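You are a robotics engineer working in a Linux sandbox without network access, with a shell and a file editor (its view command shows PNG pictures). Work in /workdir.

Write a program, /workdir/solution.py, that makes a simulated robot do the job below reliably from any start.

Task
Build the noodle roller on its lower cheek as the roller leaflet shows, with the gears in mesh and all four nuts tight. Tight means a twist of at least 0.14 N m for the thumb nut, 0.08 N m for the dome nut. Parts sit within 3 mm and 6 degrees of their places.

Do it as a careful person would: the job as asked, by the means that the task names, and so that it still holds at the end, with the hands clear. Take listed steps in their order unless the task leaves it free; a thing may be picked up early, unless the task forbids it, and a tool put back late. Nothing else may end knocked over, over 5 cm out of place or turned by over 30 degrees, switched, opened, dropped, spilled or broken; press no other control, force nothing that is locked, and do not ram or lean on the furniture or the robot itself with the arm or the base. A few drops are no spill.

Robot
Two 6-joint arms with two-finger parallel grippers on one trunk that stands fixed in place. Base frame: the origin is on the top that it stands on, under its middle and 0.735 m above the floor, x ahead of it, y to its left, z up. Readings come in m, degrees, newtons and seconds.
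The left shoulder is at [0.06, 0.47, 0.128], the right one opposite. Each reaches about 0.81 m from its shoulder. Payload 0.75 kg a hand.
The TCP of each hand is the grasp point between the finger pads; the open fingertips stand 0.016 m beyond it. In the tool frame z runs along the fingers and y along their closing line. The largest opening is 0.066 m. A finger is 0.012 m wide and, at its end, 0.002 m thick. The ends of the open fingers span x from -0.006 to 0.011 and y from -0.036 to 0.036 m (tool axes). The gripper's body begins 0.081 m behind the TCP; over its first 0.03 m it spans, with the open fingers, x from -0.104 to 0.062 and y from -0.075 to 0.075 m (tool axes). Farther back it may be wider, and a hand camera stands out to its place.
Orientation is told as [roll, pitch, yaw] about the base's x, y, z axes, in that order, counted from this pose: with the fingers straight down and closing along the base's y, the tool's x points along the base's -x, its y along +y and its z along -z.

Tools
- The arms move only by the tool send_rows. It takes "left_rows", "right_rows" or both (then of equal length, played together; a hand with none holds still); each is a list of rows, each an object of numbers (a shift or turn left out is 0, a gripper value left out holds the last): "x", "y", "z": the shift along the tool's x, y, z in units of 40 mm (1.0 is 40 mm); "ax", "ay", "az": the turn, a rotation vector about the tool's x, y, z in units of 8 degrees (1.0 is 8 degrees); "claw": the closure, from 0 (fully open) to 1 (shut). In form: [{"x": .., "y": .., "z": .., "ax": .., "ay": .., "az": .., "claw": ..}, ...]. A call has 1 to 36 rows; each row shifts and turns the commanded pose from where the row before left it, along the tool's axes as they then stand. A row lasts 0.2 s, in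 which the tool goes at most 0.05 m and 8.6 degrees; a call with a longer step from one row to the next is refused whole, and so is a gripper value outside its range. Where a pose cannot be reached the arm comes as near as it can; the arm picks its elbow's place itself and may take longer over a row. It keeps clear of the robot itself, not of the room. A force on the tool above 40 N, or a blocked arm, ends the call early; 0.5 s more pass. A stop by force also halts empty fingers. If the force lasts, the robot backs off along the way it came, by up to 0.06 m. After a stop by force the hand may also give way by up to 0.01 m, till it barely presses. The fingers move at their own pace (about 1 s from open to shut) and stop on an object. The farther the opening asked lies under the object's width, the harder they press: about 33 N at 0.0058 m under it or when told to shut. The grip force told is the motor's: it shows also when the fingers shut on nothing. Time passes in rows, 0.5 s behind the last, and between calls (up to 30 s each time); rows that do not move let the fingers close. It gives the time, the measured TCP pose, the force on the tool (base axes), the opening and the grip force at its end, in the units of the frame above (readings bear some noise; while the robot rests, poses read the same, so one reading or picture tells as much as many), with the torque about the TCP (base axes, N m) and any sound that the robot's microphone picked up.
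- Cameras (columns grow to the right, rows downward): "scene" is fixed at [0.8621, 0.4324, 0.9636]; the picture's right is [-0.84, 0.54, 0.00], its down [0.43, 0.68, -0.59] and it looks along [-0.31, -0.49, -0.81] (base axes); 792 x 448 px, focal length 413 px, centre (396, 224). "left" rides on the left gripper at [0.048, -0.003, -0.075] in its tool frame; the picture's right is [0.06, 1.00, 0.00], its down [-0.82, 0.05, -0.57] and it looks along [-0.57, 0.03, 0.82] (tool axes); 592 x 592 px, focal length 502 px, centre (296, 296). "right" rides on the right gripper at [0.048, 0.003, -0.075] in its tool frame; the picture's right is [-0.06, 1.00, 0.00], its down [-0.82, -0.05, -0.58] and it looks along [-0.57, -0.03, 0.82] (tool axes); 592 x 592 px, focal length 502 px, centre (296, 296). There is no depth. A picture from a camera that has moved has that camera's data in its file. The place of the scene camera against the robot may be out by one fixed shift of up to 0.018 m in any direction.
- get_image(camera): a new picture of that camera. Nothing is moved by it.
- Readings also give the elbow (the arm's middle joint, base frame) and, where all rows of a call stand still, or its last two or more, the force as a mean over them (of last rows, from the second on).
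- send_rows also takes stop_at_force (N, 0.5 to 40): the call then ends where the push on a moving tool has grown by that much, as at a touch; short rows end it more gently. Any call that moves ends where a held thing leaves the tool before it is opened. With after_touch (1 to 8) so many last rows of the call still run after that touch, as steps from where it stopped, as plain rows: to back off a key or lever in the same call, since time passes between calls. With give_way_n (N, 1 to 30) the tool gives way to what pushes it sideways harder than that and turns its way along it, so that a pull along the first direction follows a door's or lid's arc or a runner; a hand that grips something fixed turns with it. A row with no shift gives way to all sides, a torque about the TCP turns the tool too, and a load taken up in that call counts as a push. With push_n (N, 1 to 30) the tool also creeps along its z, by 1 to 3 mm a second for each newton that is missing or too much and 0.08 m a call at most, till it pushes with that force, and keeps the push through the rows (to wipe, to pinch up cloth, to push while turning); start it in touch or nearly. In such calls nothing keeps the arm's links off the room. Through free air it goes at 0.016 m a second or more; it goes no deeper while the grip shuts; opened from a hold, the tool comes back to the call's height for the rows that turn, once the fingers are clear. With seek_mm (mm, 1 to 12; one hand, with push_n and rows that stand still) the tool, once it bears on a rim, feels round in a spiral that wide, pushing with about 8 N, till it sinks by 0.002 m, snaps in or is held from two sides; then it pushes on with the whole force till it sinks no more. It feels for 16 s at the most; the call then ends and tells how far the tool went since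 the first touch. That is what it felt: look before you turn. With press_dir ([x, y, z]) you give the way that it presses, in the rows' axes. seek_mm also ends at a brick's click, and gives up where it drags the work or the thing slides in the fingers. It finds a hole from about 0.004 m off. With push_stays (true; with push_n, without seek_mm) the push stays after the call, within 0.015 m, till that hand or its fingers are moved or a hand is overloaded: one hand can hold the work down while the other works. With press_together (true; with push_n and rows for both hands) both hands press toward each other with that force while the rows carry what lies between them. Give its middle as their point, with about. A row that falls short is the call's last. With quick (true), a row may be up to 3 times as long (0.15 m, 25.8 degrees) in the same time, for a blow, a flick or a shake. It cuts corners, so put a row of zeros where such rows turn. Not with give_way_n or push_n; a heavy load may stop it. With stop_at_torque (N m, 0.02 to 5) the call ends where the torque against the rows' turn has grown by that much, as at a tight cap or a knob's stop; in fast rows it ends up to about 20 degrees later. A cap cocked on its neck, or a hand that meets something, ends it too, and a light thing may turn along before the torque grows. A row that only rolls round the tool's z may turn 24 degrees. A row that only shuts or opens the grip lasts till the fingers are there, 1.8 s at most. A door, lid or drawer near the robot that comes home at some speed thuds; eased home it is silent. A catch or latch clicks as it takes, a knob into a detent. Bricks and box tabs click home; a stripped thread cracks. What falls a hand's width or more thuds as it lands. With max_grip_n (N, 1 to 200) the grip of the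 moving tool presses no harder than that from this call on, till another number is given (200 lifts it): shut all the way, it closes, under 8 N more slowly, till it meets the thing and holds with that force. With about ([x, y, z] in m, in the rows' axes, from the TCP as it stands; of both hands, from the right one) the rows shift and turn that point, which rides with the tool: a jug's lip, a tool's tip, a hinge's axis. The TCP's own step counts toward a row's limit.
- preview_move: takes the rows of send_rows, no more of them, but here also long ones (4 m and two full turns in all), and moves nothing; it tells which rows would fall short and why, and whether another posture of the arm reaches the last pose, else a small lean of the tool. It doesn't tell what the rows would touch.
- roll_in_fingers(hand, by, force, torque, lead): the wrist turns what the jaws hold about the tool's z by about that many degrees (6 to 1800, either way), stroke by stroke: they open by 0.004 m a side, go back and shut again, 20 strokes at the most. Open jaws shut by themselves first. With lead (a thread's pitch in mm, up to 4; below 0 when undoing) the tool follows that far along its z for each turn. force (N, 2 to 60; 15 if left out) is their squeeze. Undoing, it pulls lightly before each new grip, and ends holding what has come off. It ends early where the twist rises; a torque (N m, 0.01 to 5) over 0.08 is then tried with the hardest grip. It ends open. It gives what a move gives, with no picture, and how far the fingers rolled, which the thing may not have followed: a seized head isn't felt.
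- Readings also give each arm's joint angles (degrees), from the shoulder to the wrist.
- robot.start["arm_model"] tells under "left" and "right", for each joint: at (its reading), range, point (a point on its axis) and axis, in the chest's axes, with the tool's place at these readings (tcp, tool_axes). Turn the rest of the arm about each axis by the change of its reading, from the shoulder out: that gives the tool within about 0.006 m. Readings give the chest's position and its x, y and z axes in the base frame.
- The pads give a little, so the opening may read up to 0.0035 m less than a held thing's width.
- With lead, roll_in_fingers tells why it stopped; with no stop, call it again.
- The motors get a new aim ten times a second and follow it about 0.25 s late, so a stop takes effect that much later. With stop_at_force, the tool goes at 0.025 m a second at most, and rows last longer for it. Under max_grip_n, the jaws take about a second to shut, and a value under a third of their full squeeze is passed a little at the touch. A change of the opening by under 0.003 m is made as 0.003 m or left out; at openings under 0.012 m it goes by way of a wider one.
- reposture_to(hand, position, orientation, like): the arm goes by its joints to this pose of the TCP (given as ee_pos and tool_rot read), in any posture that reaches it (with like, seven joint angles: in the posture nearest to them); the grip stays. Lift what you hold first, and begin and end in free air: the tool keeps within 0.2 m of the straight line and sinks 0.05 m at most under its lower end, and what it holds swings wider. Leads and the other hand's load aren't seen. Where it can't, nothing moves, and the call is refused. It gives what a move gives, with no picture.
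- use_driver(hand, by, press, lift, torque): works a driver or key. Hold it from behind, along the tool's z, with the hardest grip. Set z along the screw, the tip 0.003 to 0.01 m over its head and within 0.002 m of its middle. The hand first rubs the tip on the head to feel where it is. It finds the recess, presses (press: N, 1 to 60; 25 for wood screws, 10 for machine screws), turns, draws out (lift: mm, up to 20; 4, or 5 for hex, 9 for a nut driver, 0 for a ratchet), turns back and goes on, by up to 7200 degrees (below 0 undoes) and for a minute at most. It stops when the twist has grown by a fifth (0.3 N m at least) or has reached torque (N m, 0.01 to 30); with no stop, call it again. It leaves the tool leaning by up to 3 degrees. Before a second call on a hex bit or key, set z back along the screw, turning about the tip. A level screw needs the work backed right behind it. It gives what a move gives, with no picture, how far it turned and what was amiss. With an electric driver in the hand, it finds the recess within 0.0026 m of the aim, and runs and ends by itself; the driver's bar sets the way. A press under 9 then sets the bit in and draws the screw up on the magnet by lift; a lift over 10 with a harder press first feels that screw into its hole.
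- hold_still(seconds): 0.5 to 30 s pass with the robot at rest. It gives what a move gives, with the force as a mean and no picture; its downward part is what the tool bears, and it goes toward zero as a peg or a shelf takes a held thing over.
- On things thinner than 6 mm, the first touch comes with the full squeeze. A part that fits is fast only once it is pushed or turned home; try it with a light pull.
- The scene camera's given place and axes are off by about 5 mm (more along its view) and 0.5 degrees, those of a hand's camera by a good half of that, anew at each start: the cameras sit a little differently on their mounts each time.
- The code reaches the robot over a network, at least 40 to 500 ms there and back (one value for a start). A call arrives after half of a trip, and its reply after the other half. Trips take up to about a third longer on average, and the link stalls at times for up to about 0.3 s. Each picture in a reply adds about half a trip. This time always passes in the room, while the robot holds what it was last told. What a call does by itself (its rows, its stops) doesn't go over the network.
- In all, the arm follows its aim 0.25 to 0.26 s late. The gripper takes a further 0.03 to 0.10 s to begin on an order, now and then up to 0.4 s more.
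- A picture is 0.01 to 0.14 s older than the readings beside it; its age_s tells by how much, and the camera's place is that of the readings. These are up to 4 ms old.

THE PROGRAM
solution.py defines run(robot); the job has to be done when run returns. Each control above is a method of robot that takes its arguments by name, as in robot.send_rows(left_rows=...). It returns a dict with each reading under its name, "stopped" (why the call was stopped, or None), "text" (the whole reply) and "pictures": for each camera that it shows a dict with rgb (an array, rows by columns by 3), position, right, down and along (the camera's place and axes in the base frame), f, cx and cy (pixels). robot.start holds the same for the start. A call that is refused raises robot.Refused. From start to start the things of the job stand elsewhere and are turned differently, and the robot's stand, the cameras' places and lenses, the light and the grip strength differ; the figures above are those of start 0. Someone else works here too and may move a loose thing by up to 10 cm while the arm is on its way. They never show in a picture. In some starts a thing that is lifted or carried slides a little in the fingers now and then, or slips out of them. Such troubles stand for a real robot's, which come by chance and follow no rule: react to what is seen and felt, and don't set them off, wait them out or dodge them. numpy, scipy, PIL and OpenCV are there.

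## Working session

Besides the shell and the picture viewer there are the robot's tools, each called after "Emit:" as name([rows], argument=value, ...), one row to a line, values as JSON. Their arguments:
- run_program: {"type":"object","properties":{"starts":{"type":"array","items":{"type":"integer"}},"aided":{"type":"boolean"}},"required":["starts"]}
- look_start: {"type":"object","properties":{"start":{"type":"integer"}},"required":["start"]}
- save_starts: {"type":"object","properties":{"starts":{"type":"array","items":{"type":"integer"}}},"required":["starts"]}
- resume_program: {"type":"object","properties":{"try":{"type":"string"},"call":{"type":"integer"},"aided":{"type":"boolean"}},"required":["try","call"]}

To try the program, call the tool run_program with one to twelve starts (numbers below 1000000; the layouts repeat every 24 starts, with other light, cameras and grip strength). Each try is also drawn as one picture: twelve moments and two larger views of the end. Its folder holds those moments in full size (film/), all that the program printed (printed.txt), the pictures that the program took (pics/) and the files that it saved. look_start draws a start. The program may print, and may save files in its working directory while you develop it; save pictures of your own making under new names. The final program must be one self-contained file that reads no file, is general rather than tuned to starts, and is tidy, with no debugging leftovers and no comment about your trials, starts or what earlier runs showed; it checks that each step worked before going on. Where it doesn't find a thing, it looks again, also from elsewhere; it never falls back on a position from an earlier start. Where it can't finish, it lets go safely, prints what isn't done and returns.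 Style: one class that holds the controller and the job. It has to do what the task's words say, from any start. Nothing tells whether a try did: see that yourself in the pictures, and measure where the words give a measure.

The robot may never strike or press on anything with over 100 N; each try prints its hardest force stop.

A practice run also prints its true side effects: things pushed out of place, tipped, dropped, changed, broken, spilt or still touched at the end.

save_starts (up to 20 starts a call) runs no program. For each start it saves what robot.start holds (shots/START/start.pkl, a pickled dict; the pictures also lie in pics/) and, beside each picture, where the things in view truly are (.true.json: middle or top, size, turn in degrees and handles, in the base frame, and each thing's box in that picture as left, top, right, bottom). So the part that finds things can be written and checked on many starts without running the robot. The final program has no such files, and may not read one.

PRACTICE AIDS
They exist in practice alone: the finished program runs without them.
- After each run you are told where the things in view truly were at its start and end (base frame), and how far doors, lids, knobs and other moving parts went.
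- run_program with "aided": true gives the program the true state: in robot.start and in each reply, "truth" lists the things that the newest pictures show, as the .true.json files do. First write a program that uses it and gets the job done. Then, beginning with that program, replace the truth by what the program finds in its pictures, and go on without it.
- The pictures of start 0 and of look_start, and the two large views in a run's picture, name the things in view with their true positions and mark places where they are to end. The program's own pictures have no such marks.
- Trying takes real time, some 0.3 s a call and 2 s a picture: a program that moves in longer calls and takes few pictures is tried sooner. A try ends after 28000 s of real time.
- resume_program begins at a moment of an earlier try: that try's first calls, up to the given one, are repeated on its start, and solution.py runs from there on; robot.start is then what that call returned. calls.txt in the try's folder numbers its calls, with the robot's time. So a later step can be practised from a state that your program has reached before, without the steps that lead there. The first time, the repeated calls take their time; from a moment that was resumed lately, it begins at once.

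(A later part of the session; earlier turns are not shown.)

```bash
cd /workdir && cat src/h_nuts.py src/i_job.py exp/full.py dev/hooks.py dev/build.sh
```

```text
    # ------------------------------------------------------------ screwing

    def roll(self, arm, angle, opening=None, **options):
        """Sets the jaws, then rolls the wrist clockwise to an angle; returns why that was stopped, or None."""
        def commanded():
            return SIDE[arm.hand] * backward(arm, arm.aim)[5]

        by = angle - commanded()
        count = int(abs(by) / 23.9) + 1
        rows = [{"claw": 1 - opening / 0.066}] if opening is not None else []
        self.read(self.robot.send_rows(**{f"{arm.hand}_rows": rows + [{"az": float(by / count / 8)}] * count}, **options))
        stopped = self.reply["stopped"]
        arm.aim = arm.aim @ spin("z", SIDE[arm.hand] * arm.told[5] - commanded() if stopped else by)
        LOG(' roll %d' % by, 'T%d' % (1e3 * self.wrist_torque(arm)), 'lag%d' % (100 * (angle - SIDE[arm.hand] * arm.told[5])), 'w%.1f' % (arm.width * 1e3), self.reply[arm.hand + '_grip_force'], (placed(self.tool(arm), (0, 0, NUT_DEPTH)) - self.seat_pose(self.in_work)[:3, 3]) * 1e3)
        if stopped:
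            self.synchronise(arm)
        return stopped

    def wrist_torque(self, arm):
        """How hard the wrist is turning clockwise."""
        return -forward(arm, arm.told)[:3, 2] @ self.reply[f"{arm.hand}_torque"]

    def over_nut(self, nut, stance, angle):
        """The tool pose whose roll axis goes through the nut's middle, with the wrist at an angle."""
        height = (nut.home - nut.seat.pose)[2, 3]
        middle = placed(self.seat_pose(nut), (0, 0, height + THREADS[nut.kind].middle))
        tool = shift(*middle) @ stance.tool @ shift(z=min(height / 2, 3 * MM))
        return stance.arm.base @ forward(stance.arm, self.rolled(stance.arm, tool, angle))

    def stroke_range(self, nut, stance):
        """The wrist angles of a stroke: free of obstacles, and with the jaws not too far askew on the nut."""
        first, last = self.sweep(stance.arm, self.over_nut(nut, stance, 0), THREADS[nut.kind].opening, self.obstacles(stance.arm, nut))
        if last == first:
            raise Trouble(f"there is no room to turn the {nut.kind}")
        return first, last

    def nut_height(self, arm, nut):
        """Sees how far above its seat the nut stands."""
        nut.pose = shift(z=(nut.home - nut.seat.pose)[2, 3]) @ self.seat_pose(nut)
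        share = self.inspect(arm, nut)
        off = (nut.pose - self.seat_pose(nut))[:3, 3]
        LOG('height', off * 1e3, 'was %.1f' % ((nut.home - nut.seat.pose)[2, 3] * 1e3))
        if share < 0.3 or norm(off[:2]) > 3 * MM:
            raise Trouble(f"the {nut.kind} is not seen on its thread")
        nut.home = shift(z=max(off[2], 0)) @ nut.seat.pose
        return off[2]

    def steady_crank(self, nut):
        """Takes the crank's knob in one hand and returns the stance in which the other can turn the dome nut."""
        (crank,), site = self.fitted("crank"), GRIP_SITES["crank"][1]
        for stance in self.nut_stances(nut):
            grip, arm = self.crank_grip(stance, nut), self.other(stance.arm)
            if grip is not None:
                self.make_way(arm, crank.pose @ grip)
                self.jaws(arm, site.width + JAW_PLAY)
                self.travel(arm, self.solve(arm, shift(z=LIFT) @ crank.pose @ grip))
                self.nut_height(arm, nut)
                self.glide(arm, shift(z=3 * MM) @ crank.pose @ grip)
                self.settle(arm, crank.pose @ grip)
                self.jaws(arm, 0, max_grip_n=12)
                LOG('knob', arm.width)
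                if not -5 * MM < arm.width - site.width < 2 * MM:
                    raise Trouble("the fingers missed the crank's knob")
                return stance
        raise Trouble("the crank cannot be held")

    def screw(self, nut):
        """Runs a nut down its thread with a light grip, and tightens it with a firm one."""
        thread = THREADS[nut.kind]
        if nut.kind == "dome nut":
            stance = self.steady_crank(nut)
        else:
            stance = self.nut_stances(nut)[0]
            self.make_way(stance.arm, *(self.over_nut(nut, stance, angle) for angle in (-135, -45, 45, 135)))
        arm = stance.arm
        LOG('screw', arm.hand, stance.lean)
        tool = self.over_nut(nut, stance, self.stroke_range(nut, stance)[0])
        self.jaws(arm, thread.opening)
        self.travel(arm, self.solve(arm, shift(z=2 * MM) @ tool @ shift(z=-HOVER - 3 * MM)))
        self.nut_height(arm, nut)
        for _ in range(90):
            first, last = self.stroke_range(nut, stance)
            self.roll(arm, first, thread.opening)
            self.settle(arm, self.over_nut(nut, stance, first))
            stopped = self.roll(arm, last, 0, max_grip_n=8, stop_at_torque=0.12)
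            turned = SIDE[arm.hand] * arm.told[5] - first
            height = (nut.home - nut.seat.pose)[2, 3] - thread.pitch * turned / 360
            nut.home = shift(z=max(height, 0)) @ nut.seat.pose
            if stopped or height < -0.5 * MM or _ % 6 == 5:
                self.jaws(arm, thread.opening)
                if self.nut_height(arm, nut) < 0.8 * MM and stopped:
                    break
        middle = (first + last) / 2
        for k in range(3):
            self.roll(arm, middle - 10, thread.opening)
            self.settle(arm, self.over_nut(nut, stance, middle - 10))
            self.roll(arm, middle - 10, 0, max_grip_n=200)
            for angle in np.arange(-8, 21, 2):
                self.roll(arm, middle + angle)
                if self.wrist_torque(arm) > LIMIT(nut):
                    break
            else:
                continue
            break
        self.roll(arm, SIDE[arm.hand] * arm.told[5])
        self.jaws(arm, thread.opening)
        self.glide(arm, shift(z=10 * MM) @ self.tool(arm) @ shift(z=-HOVER))
        self.nut_height(arm, nut)
        nut.home, nut.tight = nut.seat.pose, True
        if nut.kind == "dome nut":
            self.jaws(self.other(arm), GRIP_SITES["crank"][1].width + JAW_PLAY)

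    # ------------------------------------------------------------ the sequence

    def recover(self):
        """After a mishap: frees both hands, and sees where the part in work has got to."""
        for arm in self.arms.values():
            part = arm.held
            if part:
                self.jaws(arm, 0)
                part.pose = self.tool(arm) @ part.grip
                if arm.width < 2 * MM:
                    arm.held = part.holder = None
            elif self.reply[f"{arm.hand}_grip_force"] > 2:
                self.jaws(arm, arm.width + JAW_PLAY)
            if not arm.in_step:
                arm.aim = shift(z=8 * MM) @ arm.aim
                self.synchronise(arm)
        part, self.in_work = self.in_work, None
        for arm in self.arms.values():
            if arm.held:
                return self.put_aside(arm)
        if part and part.home is None:
            self.refind(part)

    def fill(self, seat):
        """Carries out one step of the leaflet, trying anew after a mishap."""
        mishaps, part = 0, None
        for _ in range(12):
            try:
                if part is None or part.home is None:
                    if not any(known.kind == seat.kind and known.home is None for known in self.parts):
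                        self.search_bench(mishaps + 1)
                    plan = self.choose(seat)
                    part = self.in_work = plan.part
                    self.pick(plan)
                    if plan.goal is not None:
                        self.set_down(plan.arm, plan.goal @ plan.turn)
                        continue
                    self.insert(plan.arm)
                if seat.kind in THREADS:
                    LOG(quiet=CHECK(self, 'screw'))
                    self.in_work = part
                    self.screw(part)
                return
            except (Trouble, self.robot.Refused) as trouble:
                LOG('TROUBLE', trouble)
                mishaps += 1
                if mishaps > MISHAPS:
                    raise
                self.recover()
        raise Trouble(f"the {seat.kind} cannot be brought to its seat")

    def withdraw(self):
        """Lets go of everything and takes both hands away."""
        for step in (self.recover, *[lambda arm=arm: self.park(arm) for arm in self.arms.values()] * 2):
            try:
                step()
            except (Trouble, self.robot.Refused) as trouble:
                LOG('TROUBLE', trouble)
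                continue

    def run(self):
        left_to_do = list(SEATS)
        try:
            self.find_bench()
            for arm in self.arms.values():
                self.survey(arm)
            self.detect(self.views)
            while left_to_do:
                self.fill(left_to_do[0])
                left_to_do.pop(0)
        except (Trouble, self.robot.Refused) as trouble:
            print(f"Stopped, as {trouble}. Not fitted: {', '.join(seat.kind for seat in left_to_do)}.")
        self.withdraw()


def run(robot):
    RollerBuilder(robot).run()
MISHAPS = 2
def LIMIT(nut): return .25 if nut.kind == 'dome nut' else .8 if nut.seat is SEATS[12] or nut.seat.pose[1, 3] < -.01 else .4
RES = {}
def run(robot):
    try:
        if START in RES: job = RESUME(robot, RES[START])
        else:
            job = RollerBuilder(Spy(robot)); job.find_bench()
            for arm in job.arms.values(): job.survey(arm)
            job.detect(job.views); LOG(job.missing())
        for p in job.fitted():
            if p.kind in THREADS and not hasattr(p, 'tight'): job.in_work = p; job.screw(p)
        for st in SEATS[len(job.fitted()) - 4:]:
            CHECK(job, st.kind); job.fill(st)
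        LOG('DONE')
    except Exception: LOG(_tb.format_exc())
    CHECK(job, 'end'); job.in_work = None; job.withdraw()


# ======== DEV HOOKS ========
import pickle as _pk, time as _time, traceback as _tb, os as _os
np.set_printoptions(linewidth=220, suppress=True, precision=2)
cv2.setNumThreads(1)
_LOG = open('log.txt', 'w', buffering=1)
class Spy:
    def __init__(s, robot, n=0):
        s.r, s.start, s.Refused, s.n, s.f, s.clock, s.truth = robot, robot.start, robot.Refused, n, open('calls.pk', 'wb'), 0, robot.start.get('truth')
        global SPY; SPY = s
        _pk.dump(('start', {}, {a: b for a, b in robot.start.items() if a != 'pictures'}), s.f)
    def __getattr__(s, name):
        def call(**k):
            o = getattr(s.r, name)(**k); s.n += 1; s.clock = o.get('clock', s.clock)
            if 'truth' in o and name == 'get_image': s.truth = o['truth']
            _pk.dump((name, k, {a: b for a, b in o.items() if a != 'pictures'}), s.f); s.f.flush()
            odd = [l for l in o['text'].split('\n') if not l.startswith(('stops so far', 'hardest press', 'clock', 'left_', 'right_', 'chest', 'left joints', 'right joints'))]
            if name != 'get_image' and (odd or o['stopped']): LOG('  !!', name, odd or o['stopped'])
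            return o
        return call
def LOG(*a): print(f'[{SPY.n} {SPY.clock:.0f}s]', *a, file=_LOG)
def _keep(view, name, **more):
    cv2.imwrite(name + '.jpg', view.rgb[..., ::-1], [cv2.IMWRITE_JPEG_QUALITY, 97, cv2.IMWRITE_JPEG_SAMPLING_FACTOR, cv2.IMWRITE_JPEG_SAMPLING_FACTOR_444])
    view.name = _os.path.abspath(name)
    _pk.dump({**{k: v for k, v in vars(view).items() if k not in ('rgb', 'free')}, 'free': cv2.imencode('.png', view.free)[1], 'truth': SPY.truth, **more}, open(name + '.pk', 'wb'))
_snapshot = RollerBuilder.snapshot
def _snap(self, arm):
    view = _snapshot(self, arm)
    _os.makedirs('v', exist_ok=True)
    light = Record(**{**vars(view), 'arm': Record(**{**vars(arm), 'held': None, 'sightings': None})})
    _keep(light, f'v/{SPY.n:04d}', parts=[{k: v for k, v in vars(p).items() if k not in ('shape', 'holder', 'seat', 'mate', 'site')} | {'held': bool(p.holder)} for p in self.parts], fixtures=self.fixtures[len(FIXTURES):], base=self.base)
    view.name = light.name
    return view
RollerBuilder.snapshot = _snap

def CHECK(job, name):
    r = job.robot; job.robot = None; job.stances = {}; V = job.views, job.scene
    if name != 'surveyed': job.views, job.scene = [], None
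    job.reply = {a: b for a, b in job.reply.items() if a != 'pictures'}
    class P(_pk.Pickler):
        def persistent_id(s, o):
            for k, sh in SHAPES.items():
                if o is sh: return ('shape', k)
            if isinstance(o, Record) and hasattr(o, 'blindness'): return ('site', *next((k, i) for k, l in GRIP_SITES.items() for i, s in enumerate(l) if s is o))
            if isinstance(o, np.ndarray) and o.dtype == np.uint8 and o.size > 1e5:
                return ('img', cv2.imencode('.jpg' if o.ndim == 3 else '.png', o, [cv2.IMWRITE_JPEG_QUALITY, 97, cv2.IMWRITE_JPEG_SAMPLING_FACTOR, cv2.IMWRITE_JPEG_SAMPLING_FACTOR_444] if o.ndim == 3 else [])[1].tobytes())
    with open(f'state_{SPY.n}.pk', 'wb') as f: P(f).dump(vars(job))
    job.robot = r; job.views, job.scene = V; LOG('CHECK', name)
def RESUME(robot, path):
    class U(_pk.Unpickler):
        def persistent_load(s, i): return SHAPES[i[1]] if i[0] == 'shape' else GRIP_SITES[i[1]][i[2]] if i[0] == 'site' else cv2.imdecode(np.frombuffer(i[1], np.uint8), -1)
    job = RollerBuilder.__new__(RollerBuilder); vars(job).update(U(open('/workdir/runs/' + path + '.pk', 'rb')).load())
    job.robot = Spy(robot, int(path.rsplit('_', 1)[1])); old = [a.told for a in job.arms.values()]
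    if 'left_ee_pos' in robot.start: job.read(robot.start)
    LOG('resumed', np.array([a.told for a in job.arms.values()]) - old)
    return job
_log0 = LOG
def LOG(*a, quiet=None):
    if a: _log0(*a)
def DIFF(pivot, a, b): return untwist(inverse(pivot) @ a @ inverse(b) @ pivot) * np.repeat([57.3, 1e3], 3)
START = int(_os.getcwd().rsplit('start', 1)[1]) if 'start' in _os.getcwd() else -1
#!/bin/bash
# build.sh [experiment.py]  -> solution.py (without argument: the final file, LOG lines stripped)
cd /workdir
if [ -n "$1" ]; then cat src/*.py dev/hooks.py "$1" > solution.py; else cat src/*.py | grep -v '^ *LOG(' > solution.py; fi
python3 -m py_compile solution.py && wc -l solution.py
```

```bash
cd /workdir && cat src/a_geometry.py src/b_shapes.py
```

```text
"""Builds the noodle roller with two tilted hands, by fitting part models to the hand cameras' pictures.

Poses are 4x4 matrices in metres, angles are degrees. The working frame is the roller board's: its origin
is on the table under the middle of the lower cheek's bush holes, and x points to the cheek's foot.
"""
from collections import Counter
from itertools import product
from types import SimpleNamespace as Record

import cv2
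import numpy as np
from scipy.optimize import least_squares
from scipy.spatial import ConvexHull
from scipy.spatial.transform import Rotation

MM = 1e-3
HANDS = ("left", "right")
SIDE = {"left": -1, "right": 1}


# ---------------------------------------------------------------- frames

def shift(x=0.0, y=0.0, z=0.0):
    x, y, z = np.broadcast_arrays(x, y, z)
    pose = np.tile(np.eye(4), x.shape + (1, 1))
    pose[..., 0, 3], pose[..., 1, 3], pose[..., 2, 3] = x, y, z
    return pose


def spin(axis, degrees):
    angle = np.radians(degrees)
    i, j = {"x": (1, 2), "y": (2, 0), "z": (0, 1)}[axis]
    pose = np.zeros(np.shape(angle) + (4, 4)) + np.eye(4)
    pose[..., i, i] = pose[..., j, j] = np.cos(angle)
    pose[..., j, i], pose[..., i, j] = np.sin(angle), -np.sin(angle)
    return pose


def frame(axes, origin):
    pose = np.eye(4)
    pose[:3, :3], pose[:3, 3] = axes, origin
    return pose


def inverse(pose):
    return np.linalg.inv(pose)


def placed(pose, points):
    return np.asarray(points) @ pose[:3, :3].T + pose[:3, 3]


def twist(change):
    """The pose that a rotation vector (radians) and a shift make."""
    return frame(cv2.Rodrigues(np.array(change[:3], float))[0], change[3:])


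def about(point, motion):
    return shift(*point) @ motion @ shift(*-point)


def untwist(pose):
    return np.r_[Rotation.from_matrix(pose[:3, :3]).as_rotvec(), pose[:3, 3]]


def norm(vectors):
    return np.sqrt((np.asarray(vectors) ** 2).sum(-1))


def unit(vectors):
    return vectors / np.maximum(norm(vectors), 1e-12)[..., None]


def gap(a, b):
    """Distance and angle between two poses."""
    change = untwist(inverse(a) @ b)
    return norm(change[3:]), np.degrees(norm(change[:3]))


def heading(vector):
    return np.degrees(np.arctan2(vector[..., 1], vector[..., 0]))


def yaw_of(pose):
    return heading(pose[..., :3, 0])


def tilt_of(pose):
    return np.degrees(np.arccos(np.clip(pose[..., 2, 2], -1, 1)))


def wrapped(angle, period=360.0):
    return (angle + period / 2) % period - period / 2


def leaning(azimuth, lean):
    """Fingers down, swung out toward the azimuth; with a positive lean the camera is on the upper side."""
    return spin("z", azimuth) @ spin("y", 180.0 - np.asarray(lean)) @ spin("z", 180.0)


def grid(*ranges):
    return [values.ravel() for values in np.meshgrid(*ranges, indexing="ij")]


# ---------------------------------------------------------------- the arm

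UPPER_ARM, FOREARM, HAND_LENGTH, ELBOW_CROOK = 0.30587, 0.3, 0.19975, 11.226
JOINT_LOW = np.array([-110, -70, 27, -125, 16, -171])
JOINT_HIGH = np.array([110, 67, 160, 125, 122, 171])
DEAD_BAND, BAND_PER_LEVER = np.array([0.22, 0.1, 0.53, 0.15, 0.13, 0.3]), np.array([0, 72, 0, 0, 0, 0])
LEAD, LEAD_PER_LEVER = np.array([0, 0.33, 0.3, 0, 0, 0]), np.array([0, 167, 170, 170, 170, 0])
FRICTION_DOUBT = np.array([[[1, tie], [tie, 1]] for tie in (0.5, 0.3, 0.3, 0.8, 0.8, 0.8)]) * np.array(
    [0.12, 0.3, 0.3, 0.1, 0.13, 0.1])[:, None, None] ** 2
AIM_NOISE = np.array([0.08, 0.12, 0.2, 0.25, 0.22, 0.25])
STIFFNESS = np.array([1.4, 4.2, 4.1, 0.7, 1.5, 0.28])
STICKY = np.arange(6) < 3
LEAST_MOTION = np.array([0.025, 0.025, 0.035, 0.1, 0.07, 0.2])
PARKED = np.array([-15.0, -25, 95, 0, 70, 0])
FULL_OPENING = 0.0662
FINGERTIP = np.array([3.4, 0, 16.5]) * MM


def links(arm, joints):
    """Poses of the elbow, the wrist and the tool in the base frame for six joint angles."""
    q = np.moveaxis(np.asarray(joints, float), -1, 0)
    side = SIDE[arm.hand]
    elbow = shift(*arm.shoulder) @ spin("z", side * q[0]) @ spin("y", q[1] + ELBOW_CROOK) @ shift(z=UPPER_ARM)
    wrist = elbow @ spin("y", q[2] - ELBOW_CROOK) @ shift(z=FOREARM) @ spin("z", side * q[3]) @ spin("y", q[4])
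    return elbow, wrist, wrist @ spin("z", side * q[5]) @ shift(z=HAND_LENGTH)


def forward(arm, joints):
    return links(arm, joints)[2]


def jacobian(arm, joints, point=(0, 0, 0)):
    """Turn (radians) and shift of a point of the tool for a degree of each joint, in the base frame."""
    elbow, wrist, tool = links(arm, joints)
    side = SIDE[arm.hand]
    axes = np.array([(0, 0, side), elbow[:3, 1], elbow[:3, 1], side * unit(wrist[:3, 3] - elbow[:3, 3]),
                     wrist[:3, 1], side * tool[:3, 2]])
    levers = placed(tool, point) - ([arm.shoulder] * 2 + [elbow[:3, 3]] + [wrist[:3, 3]] * 3)
    return np.radians(np.c_[axes, np.cross(axes, levers)].T)


def backward(arm, pose):
    """Joint angles for tool poses in the base frame; out of reach, the elbow comes out straight."""
    side = SIDE[arm.hand]
    wrist = pose[..., :3, 3] - HAND_LENGTH * pose[..., :3, 2] - arm.shoulder
    bend = np.arccos(np.clip((norm(wrist) ** 2 - UPPER_ARM ** 2 - FOREARM ** 2) / (2 * UPPER_ARM * FOREARM), -1, 1))
    lift = np.arctan2(norm(wrist[..., :2]), wrist[..., 2])
    lift = np.degrees(lift - np.arctan2(FOREARM * np.sin(bend), UPPER_ARM + FOREARM * np.cos(bend)))
    swing, bend = heading(wrist), np.degrees(bend)
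    rest = np.swapaxes(spin("z", swing) @ spin("y", lift + bend), -1, -2) @ pose
    roll = np.degrees(np.arctan2(rest[..., 2, 1], -rest[..., 2, 0]))
    return np.stack([side * swing, lift - ELBOW_CROOK, bend + ELBOW_CROOK, side * heading(rest[..., :3, 2]),
                     tilt_of(rest), side * roll], -1)


def joint_margin(joints):
    """How far the joints are from their limits, and the wrist from passing over the shoulder."""
    return np.minimum(np.minimum(joints - JOINT_LOW, JOINT_HIGH - joints).min(-1), 3 * (joints @ (0, 1, 0.5, 0, 0, 0) - 5))


def box_points(low, high, spacing=11):
    """Points over the faces of a box; all in mm."""
    ranges = [np.linspace(a, b, 2 + int((b - a) / spacing)) for a, b in zip(low, high)]
    points = np.stack(grid(*ranges), 1)
    return points[((points == low) | (points == high)).any(1)]


def finger_points():
    """Points over the finger on the +y side of shut jaws, in mm from its tip."""
    points = []
    for back in (0, 3, 6, 10, 15, 21, 28, 37, 48, 59, 69, 80):
        half = 5 + 0.22 * back + 0.0014 * back ** 2 if back < 75 else 20
        for x in np.linspace(-half, half, 3 + int(half / 7)):
            points += [(x, y, -back) for y in (0, min(1 + 0.44 * back, 23))]
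    return np.array(points)


FINGER = FINGERTIP + finger_points() * MM
HAND_BODY = np.vstack([
    box_points((-16, -75, -101), (19, 75, -76), 9),
    box_points((19, -35, -106), (35, 35, -95)),
    box_points((-26, -30, -215), (26, 30, -101), 15),
    box_points((-68, -17, -135), (-26, 17, -108), 14),
    placed(shift(-85, 0, -105) @ spin("y", 25), box_points((-20, -27, -13), (20, 27, 13))),
    placed(shift(52.5, 0, -84) @ spin("y", -35), box_points((-8, -11, -8), (8, 11, 8))),
]) * MM
HAND_CORNERS = HAND_BODY[ConvexHull(HAND_BODY).vertices]
HAND_MARGIN = np.r_[np.tile(np.clip(0.05 * (FINGERTIP[2] - FINGER[:, 2]), 0, 3 * MM), 2), [4 * MM] * len(HAND_BODY)]
UPPER_ARM_BALLS = placed(shift(z=-UPPER_ARM) @ spin("y", -ELBOW_CROOK), MM * np.array(
    [(0, 0, z) for z in range(120, 240, 20)] + [(x, y, z) for x, z in ((0, 250), (0, 290), (50, 300)) for y in (-22, 22)]))
LIMB_RADII = np.repeat([33, 50, 40], [6, 6, 10]) * MM


def hand_points(opening):
    finger = FINGER + (0, opening / 2, 0)
    return np.vstack([finger, finger * (1, -1, 1), HAND_BODY])


# ---------------------------------------------------------------- solids

def block(low, high):
    """A box between two corners given in mm."""
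    low, high = np.array(low) * MM, np.array(high) * MM
    return Record(pose=shift(*(low + high) / 2), half=(high - low) / 2, round=False)


def drum(radius, bottom, top, x=0, y=0):
    """An upright cylinder given in mm."""
    return Record(pose=shift(x * MM, y * MM, (bottom + top) * MM / 2),
                  half=np.array([radius, radius, (top - bottom) / 2]) * MM, round=True)


def solids_at(pose, solids):
    return [Record(pose=pose @ solid.pose, half=solid.half, round=solid.round) for solid in solids]


def distances(points, solid):
    local = np.abs((points - solid.pose[:3, 3]) @ solid.pose[:3, :3])
    if solid.round:
        beyond = np.stack([np.hypot(local[..., 0], local[..., 1]), local[..., 2]], -1) - solid.half[1:]
    else:
        beyond = local - solid.half
    return norm(np.maximum(beyond, 0)) + np.minimum(beyond.max(-1), 0)


def clearance(points, margins, solids, enough=0.015):
    """The least room that balls round the points have to the table and the solids.

    The balls count as larger against thin solids, which might otherwise pass between them.
    """
    room = min(enough, (points[:, 2] - margins).min())
    if not solids:
        return room
    poses = np.array([solid.pose for solid in solids])
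    extent = (np.abs(poses[:, :3, :3]) @ np.array([solid.half for solid in solids])[..., None])[..., 0]
    extent += enough + np.max(margins)
    near = ((poses[:, :3, 3] + extent > points.min(0)) & (poses[:, :3, 3] - extent < points.max(0))).all(1)
    for index in np.flatnonzero(near):
        swelling = 2 * np.minimum(margins, 2 * MM) * (solids[index].half[:2].max() < 6.5 * MM)
        room = min(room, (distances(points, solids[index]) - margins - swelling).min())
    return room


def hidden(points, eye, solids, skin=0.3 * MM):
    """Which points the solids hide from the eye."""
    if not solids or not len(points):
        return np.zeros(len(points), bool)
    poses = np.array([solid.pose for solid in solids])
    half = np.array([solid.half for solid in solids])[:, None] - skin
    rounded = np.array([solid.round for solid in solids])[:, None]
    start = (points - poses[:, None, :3, 3]) @ poses[:, :3, :3]
    ray = (eye - points) @ poses[:, :3, :3] + 1e-12
    first, second = (-half - start) / ray, (half - start) / ray
    enter, leave = np.minimum(first, second).max(-1), np.maximum(first, second).min(-1)
    a = (ray[..., :2] ** 2).sum(-1)
    b = (ray[..., :2] * start[..., :2]).sum(-1)
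    root = np.sqrt(np.maximum(b * b - a * ((start[..., :2] ** 2).sum(-1) - half[..., 0] ** 2), 0))
    enter = np.where(rounded, np.maximum(enter, (-b - root) / a), enter)
    leave = np.where(rounded, np.minimum(leave, (root - b) / a), leave)
    return (np.minimum(leave, 1) > np.maximum(enter, 0)).any(0)


ROLLING_HAND = [drum(42, -220, -135), drum(110, -135, -88), drum(80, -88, -73), drum(46, -73, -40), drum(40, -40, -20),
                drum(34, -20, -3), drum(25, -3, 17)]


def arm_solids(arm, joints):
    """Rough solids round an arm, in the base frame."""
    elbow, _, tool = links(arm, joints)
    half = arm.width / MM / 2
    hand = [block((-16, -75, -101), (35, 75, -76)), block((-106, -28, -135), (0, 28, -88)),
            block((35, -12, -100), (64, 12, -73)), block((-28, -32, -220), (28, 32, -101))]
    for wide, thick, low, high in ((7, 5, 9, 17), (10, 10, -3, 9), (16, 19, -25, -3), (27, 24, -76, -25)):
        hand += [block((3.4 - wide, y, low), (3.4 + wide, y + thick, high)) for y in (half, -half - thick)]
    return solids_at(tool, hand) + solids_at(elbow @ spin("y", joints[2] - ELBOW_CROOK), [drum(40, -30, 300)])


# ---------------------------------------------------------------- the kit (mm)

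def circle(radius, x=0, y=0, count=40):
    angle = np.linspace(0, 2 * np.pi, count, endpoint=False)
    return np.c_[x + radius * np.cos(angle), y + radius * np.sin(angle)]


def rectangle(x0, x1, y0, y1):
    return np.array([(x0, y0), (x1, y0), (x1, y1), (x0, y1)], float)


def square(side):
    return rectangle(-side / 2, side / 2, -side / 2, side / 2)


def edge(a, b, face, other_face, sharp, spacing):
    """Samples of an edge: place, direction, both faces' normals, whether it is a crease, length."""
    length = norm(b - a)
    count = max(1, round(length / spacing))
    return [np.r_[(a + (b - a) * (k + 0.5) / count) * MM, unit(b - a), face, other_face, sharp, length * MM / count]
            for k in range(count)]


def loft(levels, spacing=1.6, ends=(True, True)):
    """Edges of a body through anticlockwise outlines, each given with its height."""
    rings = [np.c_[outline, np.full(len(outline), height)] for outline, height in levels]
    walls = [unit(np.cross(np.roll(low + high, -1, 0) - low - high, high - low)) for low, high in zip(rings, rings[1:])]
    up = np.tile([0.0, 0, 1], (len(rings[0]), 1))
    faces = [-up] + walls + [up]
    samples = []
    for k, ring in enumerate(rings):
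        wanted = ends[0] if k == 0 else ends[1] or k < len(walls)
        for i, corner in enumerate(ring):
            if wanted:
                below, above = faces[k][i], faces[k + 1][i]
                samples += edge(corner, ring[(i + 1) % len(ring)], below, above, below @ above < 0.5, spacing)
            if k < len(walls):
                before, after = walls[k][i - 1], walls[k][i]
                samples += edge(corner, rings[k + 1][i], before, after, before @ after < 0.1, spacing)
    return samples


def prism(outline, bottom, top, **options):
    return loft([(outline, bottom), (outline, top)], **options)


def mouth(outline, height, facing, spacing=1.6):
    """Edges of a hole's rim in a face that looks up (1) or down (-1)."""
    ring, face = np.c_[outline, np.full(len(outline), height)][::-1], (0, 0, facing)
    return [sample for a, b in zip(ring, np.roll(ring, -1, 0)) for sample in edge(a, b, face, face, True, spacing)]


def turned(profile, x=0, y=0, count=40, **options):
    """Edges of a round body, from its radii and their heights."""
    return loft([(circle(radius, x, y, count), height) for radius, height in profile], **options)


def gear_outline():
    tooth = [(11.55, -10.1), (14.85, -6), (16.7, -2.1), (16.7, 2.1), (14.85, 6), (11.55, 10.1)]
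    return np.array([(radius * np.cos(angle), radius * np.sin(angle)) for middle in range(0, 360, 30)
                     for radius, offset in tooth for angle in [np.radians(middle + offset)]])


def shape(edges, solids, period=0, middle=None):
    """A model; it looks the same again when turned about its z by the period (0: by any angle)."""
    edges = np.array(edges)
    _, spread_out = np.unique(np.round(edges[:, :3] / (5 * MM)), axis=0, return_index=True)
    middle = (edges[:, :3].min(0) + edges[:, :3].max(0)) / 2 if middle is None else np.array(middle) * MM
    return Record(edges=edges, points=edges[spread_out, :3], solids=solids, period=period, middle=middle,
                  radius=norm(edges[:, :3] - middle).max())


def roller_shape(square_top, thread_top=None):
    edges = (turned([(4.9, 0), (6, 1.1), (6, 13)], count=24) + prism(circle(14), 13, 103.4, spacing=3)
             + prism(circle(6, count=24), 103.4, 123)
             + loft([(square(7.7), 123), (square(7.7), square_top - 0.5), (square(6.8), square_top)]))
    solids = [drum(6, 1, 13), drum(14, 13, 103.4), drum(6, 103.4, 123),
              block((-3.8, -3.8, 123), (3.8, 3.8, square_top - 0.5))]
    if thread_top:
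        edges += turned([(2.85, square_top), (2.85, thread_top - 1.2), (1.7, thread_top)], count=16)
        solids.append(drum(2.85, square_top, thread_top - 0.8))
    return shape(edges, solids, 90)


BOARD_TOP = 12 * MM
RODS = [(58, 0), (0, 64), (0, -64)]
LONG_AXLE, SHORT_AXLE = AXLES = [(0, 14.6), (0, -14.6)]
CHEEK_SIDE = [(86, 46), (76, 46), (70, 21), (24, 21), (24, 72), (14, 82), (-14, 82), (-24, 72)]
CHEEK_OUTLINE = np.array(CHEEK_SIDE + [(x, -y) for x, y in CHEEK_SIDE[::-1]], float)
CHEEK_SOLIDS = [block((-24, -72, 0), (24, 72, 10)), block((-14, -82, 0), (14, 82, 10)),
                block((24, -21, 0), (76, 21, 10)), block((76, -46, 0), (86, 46, 10))]
CHEEK_EDGES = prism(CHEEK_OUTLINE, 0, 10, spacing=2.5, ends=(False, True))
BUSH_HOLES = [sample for axle in AXLES for sample in mouth(circle(9.77, *axle, 24), 10, 1)]

SHAPES = {
    "lower cheek": shape(CHEEK_EDGES + BUSH_HOLES, CHEEK_SOLIDS, 360),
    "rod": shape(turned([(3.9, 0), (3.9, 120.8), (2.7, 122)], count=24, ends=(False, True)), [drum(4, 0, 121.3)]),
    "upper cheek": shape(
        CHEEK_EDGES + BUSH_HOLES + [sample for rod in RODS for sample in mouth(circle(5.15, *rod, 16), 10, 1)],
        CHEEK_SOLIDS, 360, (17, 0, 5)),
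    "bush": shape(
        prism(circle(12.53), 9, 16) + turned([(8, 0), (8.9, 0.9), (8.9, 9)])
        + mouth(circle(7.1, count=24), 16, 1) + mouth(circle(6.7, count=24), 0, -1),
        [drum(12.5, 9, 16), drum(8.9, 0.7, 9)]),
    "thumb nut": shape(
        prism(circle(13.5), 4, 15) + prism(circle(8, count=24), 0, 4)
        + mouth(circle(4.35, count=16), 15, 1) + mouth(circle(4.9, count=16), 0, -1),
        [drum(13.5, 4, 15), drum(8, 0, 4)]),
    "dome nut": shape(
        prism(circle(10.8), 0.4, 11.4) + turned([(10.4, 11.4), (8.4, 16), (4.3, 19.1)], ends=(False, True))
        + mouth(circle(3.8, count=16), 0, -1), [drum(10.8, 0.4, 11.4), drum(8.4, 11.4, 16), drum(4.3, 16, 19)]),
    "gear": shape(
        prism(gear_outline(), 0, 10) + mouth(square(8.35), 10, 1) + mouth(square(8.35), 0, -1),
        [drum(11.6, 0, 10)] + [solid for angle in range(0, 180, 30)
                               for solid in solids_at(spin("z", angle), [block((-15.3, -1.7, 0), (15.3, 1.7, 10))])], 90),
    "crank": shape(
        prism(circle(9.5), 0, 16) + prism(rectangle(0, 60, -5.55, 5.55), 11.6, 15.6)
        + turned([(4.6, 16), (8.1, 21), (8.1, 42), (4.6, 46.2)], 55)
        + mouth(square(8.4), 16, 1) + mouth(square(8.4), 0, -1),
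        [drum(9.5, 0, 16), block((7, -5.5, 11.6), (60, 5.5, 15.6)), drum(8, 21, 42, 55), drum(4.6, 16, 46, 55)],
        360, (18, 0, 13)),
    "sleeve": shape(
        prism(circle(7.95, count=32), 0, 99, spacing=3) + mouth(circle(4.55, count=16), 99, 1)
        + mouth(circle(4.55, count=16), 0, -1), [drum(8, 0, 99)]),
    "short roller": roller_shape(134),
    "long roller": roller_shape(149, 159),
}
LEAFLET = shape(mouth(rectangle(-305, 0, -211, 211), 0, 1, spacing=8), [block((-305, -211, -4), (0, 211, 0))])
LEAFLET_SLOPE = 60.6
BOARD_LINE = np.array(mouth(rectangle(-65.5, 236.2, -365.7, 366.2), 11.75, 1, spacing=5))
BOARD = block((-80, -380, 0), (250, 380, 12))
FIXTURES = [BOARD, block((40, -312, 12), (80, -188, 32)), drum(4, 12, 29, 169, 275),
            block((160, 323, 12), (180, 335, 24)), block((10, 182, 12), (50, 198, 26)),
            block((10, 332, 12), (50, 348, 26)), block((101, 235, 12), (115, 295, 26)),
            *[drum(5.5, 12, 24, x, side * y) for x, y in ((91.5, 30), (-30, 50), (0, 88)) for side in (-1, 1)]]
KIT_PLACES = [("lower cheek", (0, 0, 12)), ("upper cheek", (30, 265, 26)), ("long roller", (60, -210, 14.3)),
              ("short roller", (60, -290, 14.3)), ("sleeve", (-35, -190, 12)), ("sleeve", (-35, -250, 12)),
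              ("sleeve", (-35, -310, 12)), *[("rod", (*rod, 22)) for rod in RODS]]


# ---------------------------------------------------------------- grips and seats (mm)

AZIMUTHS, LEANS = grid(np.arange(0, 360, 10), np.arange(-180, 180, 3))


def grip_site(width, low, high, x=0, y=0, beyond=5, every=10, first=0, cost=0.0):
    """Tool poses in a part's frame that take an upright band of it, for each azimuth and lean.

    Their blindness tells how far the part's foot is out of the hand camera's sight.
    """
    sine, cosine = np.sin(np.radians(LEANS)), np.cos(np.radians(LEANS))
    height = (low + high) / 2 - np.clip(2 * cosine, -1, 1) * ((high - low) / 2 - 1.2 - 5 * np.abs(sine))
    tools = (shift(x * MM, y * MM) @ spin("z", AZIMUTHS) @ shift(beyond * sine * MM, 0, height * MM)
             @ leaning(0, LEANS) @ shift(*-FINGERTIP))
    foot = inverse(tools @ shift(0.048, 0, -0.075) @ spin("y", -35))[:, :3, 3]
    return Record(width=width * MM, tools=tools, centre=np.array([x, y, (low + high) / 2]) * MM,
                  blindness=0.2 * np.maximum(np.degrees(np.arccos(unit(foot)[:, 2])) - 22, 0),
                  cost=np.where((AZIMUTHS - first) % every, np.inf, cost))


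GRIP_SITES = {
    "bush": [grip_site(25, 9, 16), grip_site(25, 11, 16, beyond=1, cost=4)],
    "thumb nut": [grip_site(27, 3, 15), grip_site(27, 8, 15, beyond=3, cost=4)],
    "dome nut": [grip_site(21.5, 1, 11.4), grip_site(21.5, 5, 11.4, beyond=3, cost=4)],
    "gear": [grip_site(33.4, 1, 10, every=30), grip_site(33.4, 4, 10, beyond=3, every=30, cost=4)],
    "sleeve": [grip_site(16, 79, 99, beyond=11), grip_site(16, 76, 99, beyond=3.5, cost=3)],
    "short roller": [grip_site(12, 104, 123, beyond=9)],
    "long roller": [grip_site(12, 104, 123, beyond=9)],
    "crank": [grip_site(19, 2, 16, beyond=7), grip_site(16.2, 23, 42, x=55, beyond=9, cost=3),
              grip_site(19, 0, 11, beyond=3, cost=3), grip_site(16.2, 21, 42, x=55, beyond=3.5, cost=4)],
    "upper cheek": ([grip_site(42, -4, 10, x=x, every=180, cost=(x - 17) / 4) for x in (32, 37, 44, 52)]
                    + [grip_site(48, -4, 10, y=side * y, every=180, first=90, cost=y / 4)
                       for side in (-1, 1) for y in (29, 34, 41, 50)]
                    + [grip_site(42, 0, 10, x=34, every=180, cost=10)]
                    + [grip_site(48, 0, 10, y=y, every=180, first=90, cost=14) for y in (-32, 32)]),
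}


THREADS = {"thumb nut": Record(pitch=1.25 * MM, middle=9.5 * MM, opening=34 * MM, torque=0.14),
           "dome nut": Record(pitch=1.0 * MM, middle=6 * MM, opening=29 * MM, torque=0.08)}
NUT_DEPTH = 13 * MM
KEYED = ("gear", "crank")
TURNING = KEYED + ("short roller", "long roller")


def seat(kind, place, height, depth, mate, yaw=0):
    """Where a part ends in the assembly, how far above that it first meets its mate, and the mate's kind."""
    return Record(kind=kind, pose=shift(*np.array([*place, height]) * MM) @ spin("z", yaw), depth=depth * MM, mate=mate)


SEATS = [
    *[seat("bush", axle, 13, 9, "lower cheek") for axle in AXLES],
    seat("short roller", SHORT_AXLE, 16, 13, "bush", yaw=15), seat("long roller", LONG_AXLE, 16, 13, "bush"),
    *[seat("sleeve", rod, 22, 122, "rod") for rod in RODS],
    seat("upper cheek", (0, 0), 121, 54, "lower cheek"),
    seat("bush", SHORT_AXLE, 122, 28, "short roller"), seat("bush", LONG_AXLE, 122, 53, "long roller"),
    *[seat("thumb nut", rod, 131, 13, "rod") for rod in RODS],
    seat("gear", SHORT_AXLE, 139, 11, "short roller", yaw=15), seat("gear", LONG_AXLE, 139, 36, "long roller"),
    seat("crank", LONG_AXLE, 149, 26, "long roller", yaw=180),
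    seat("dome nut", LONG_AXLE, 165, 10, "long roller"),
]
```

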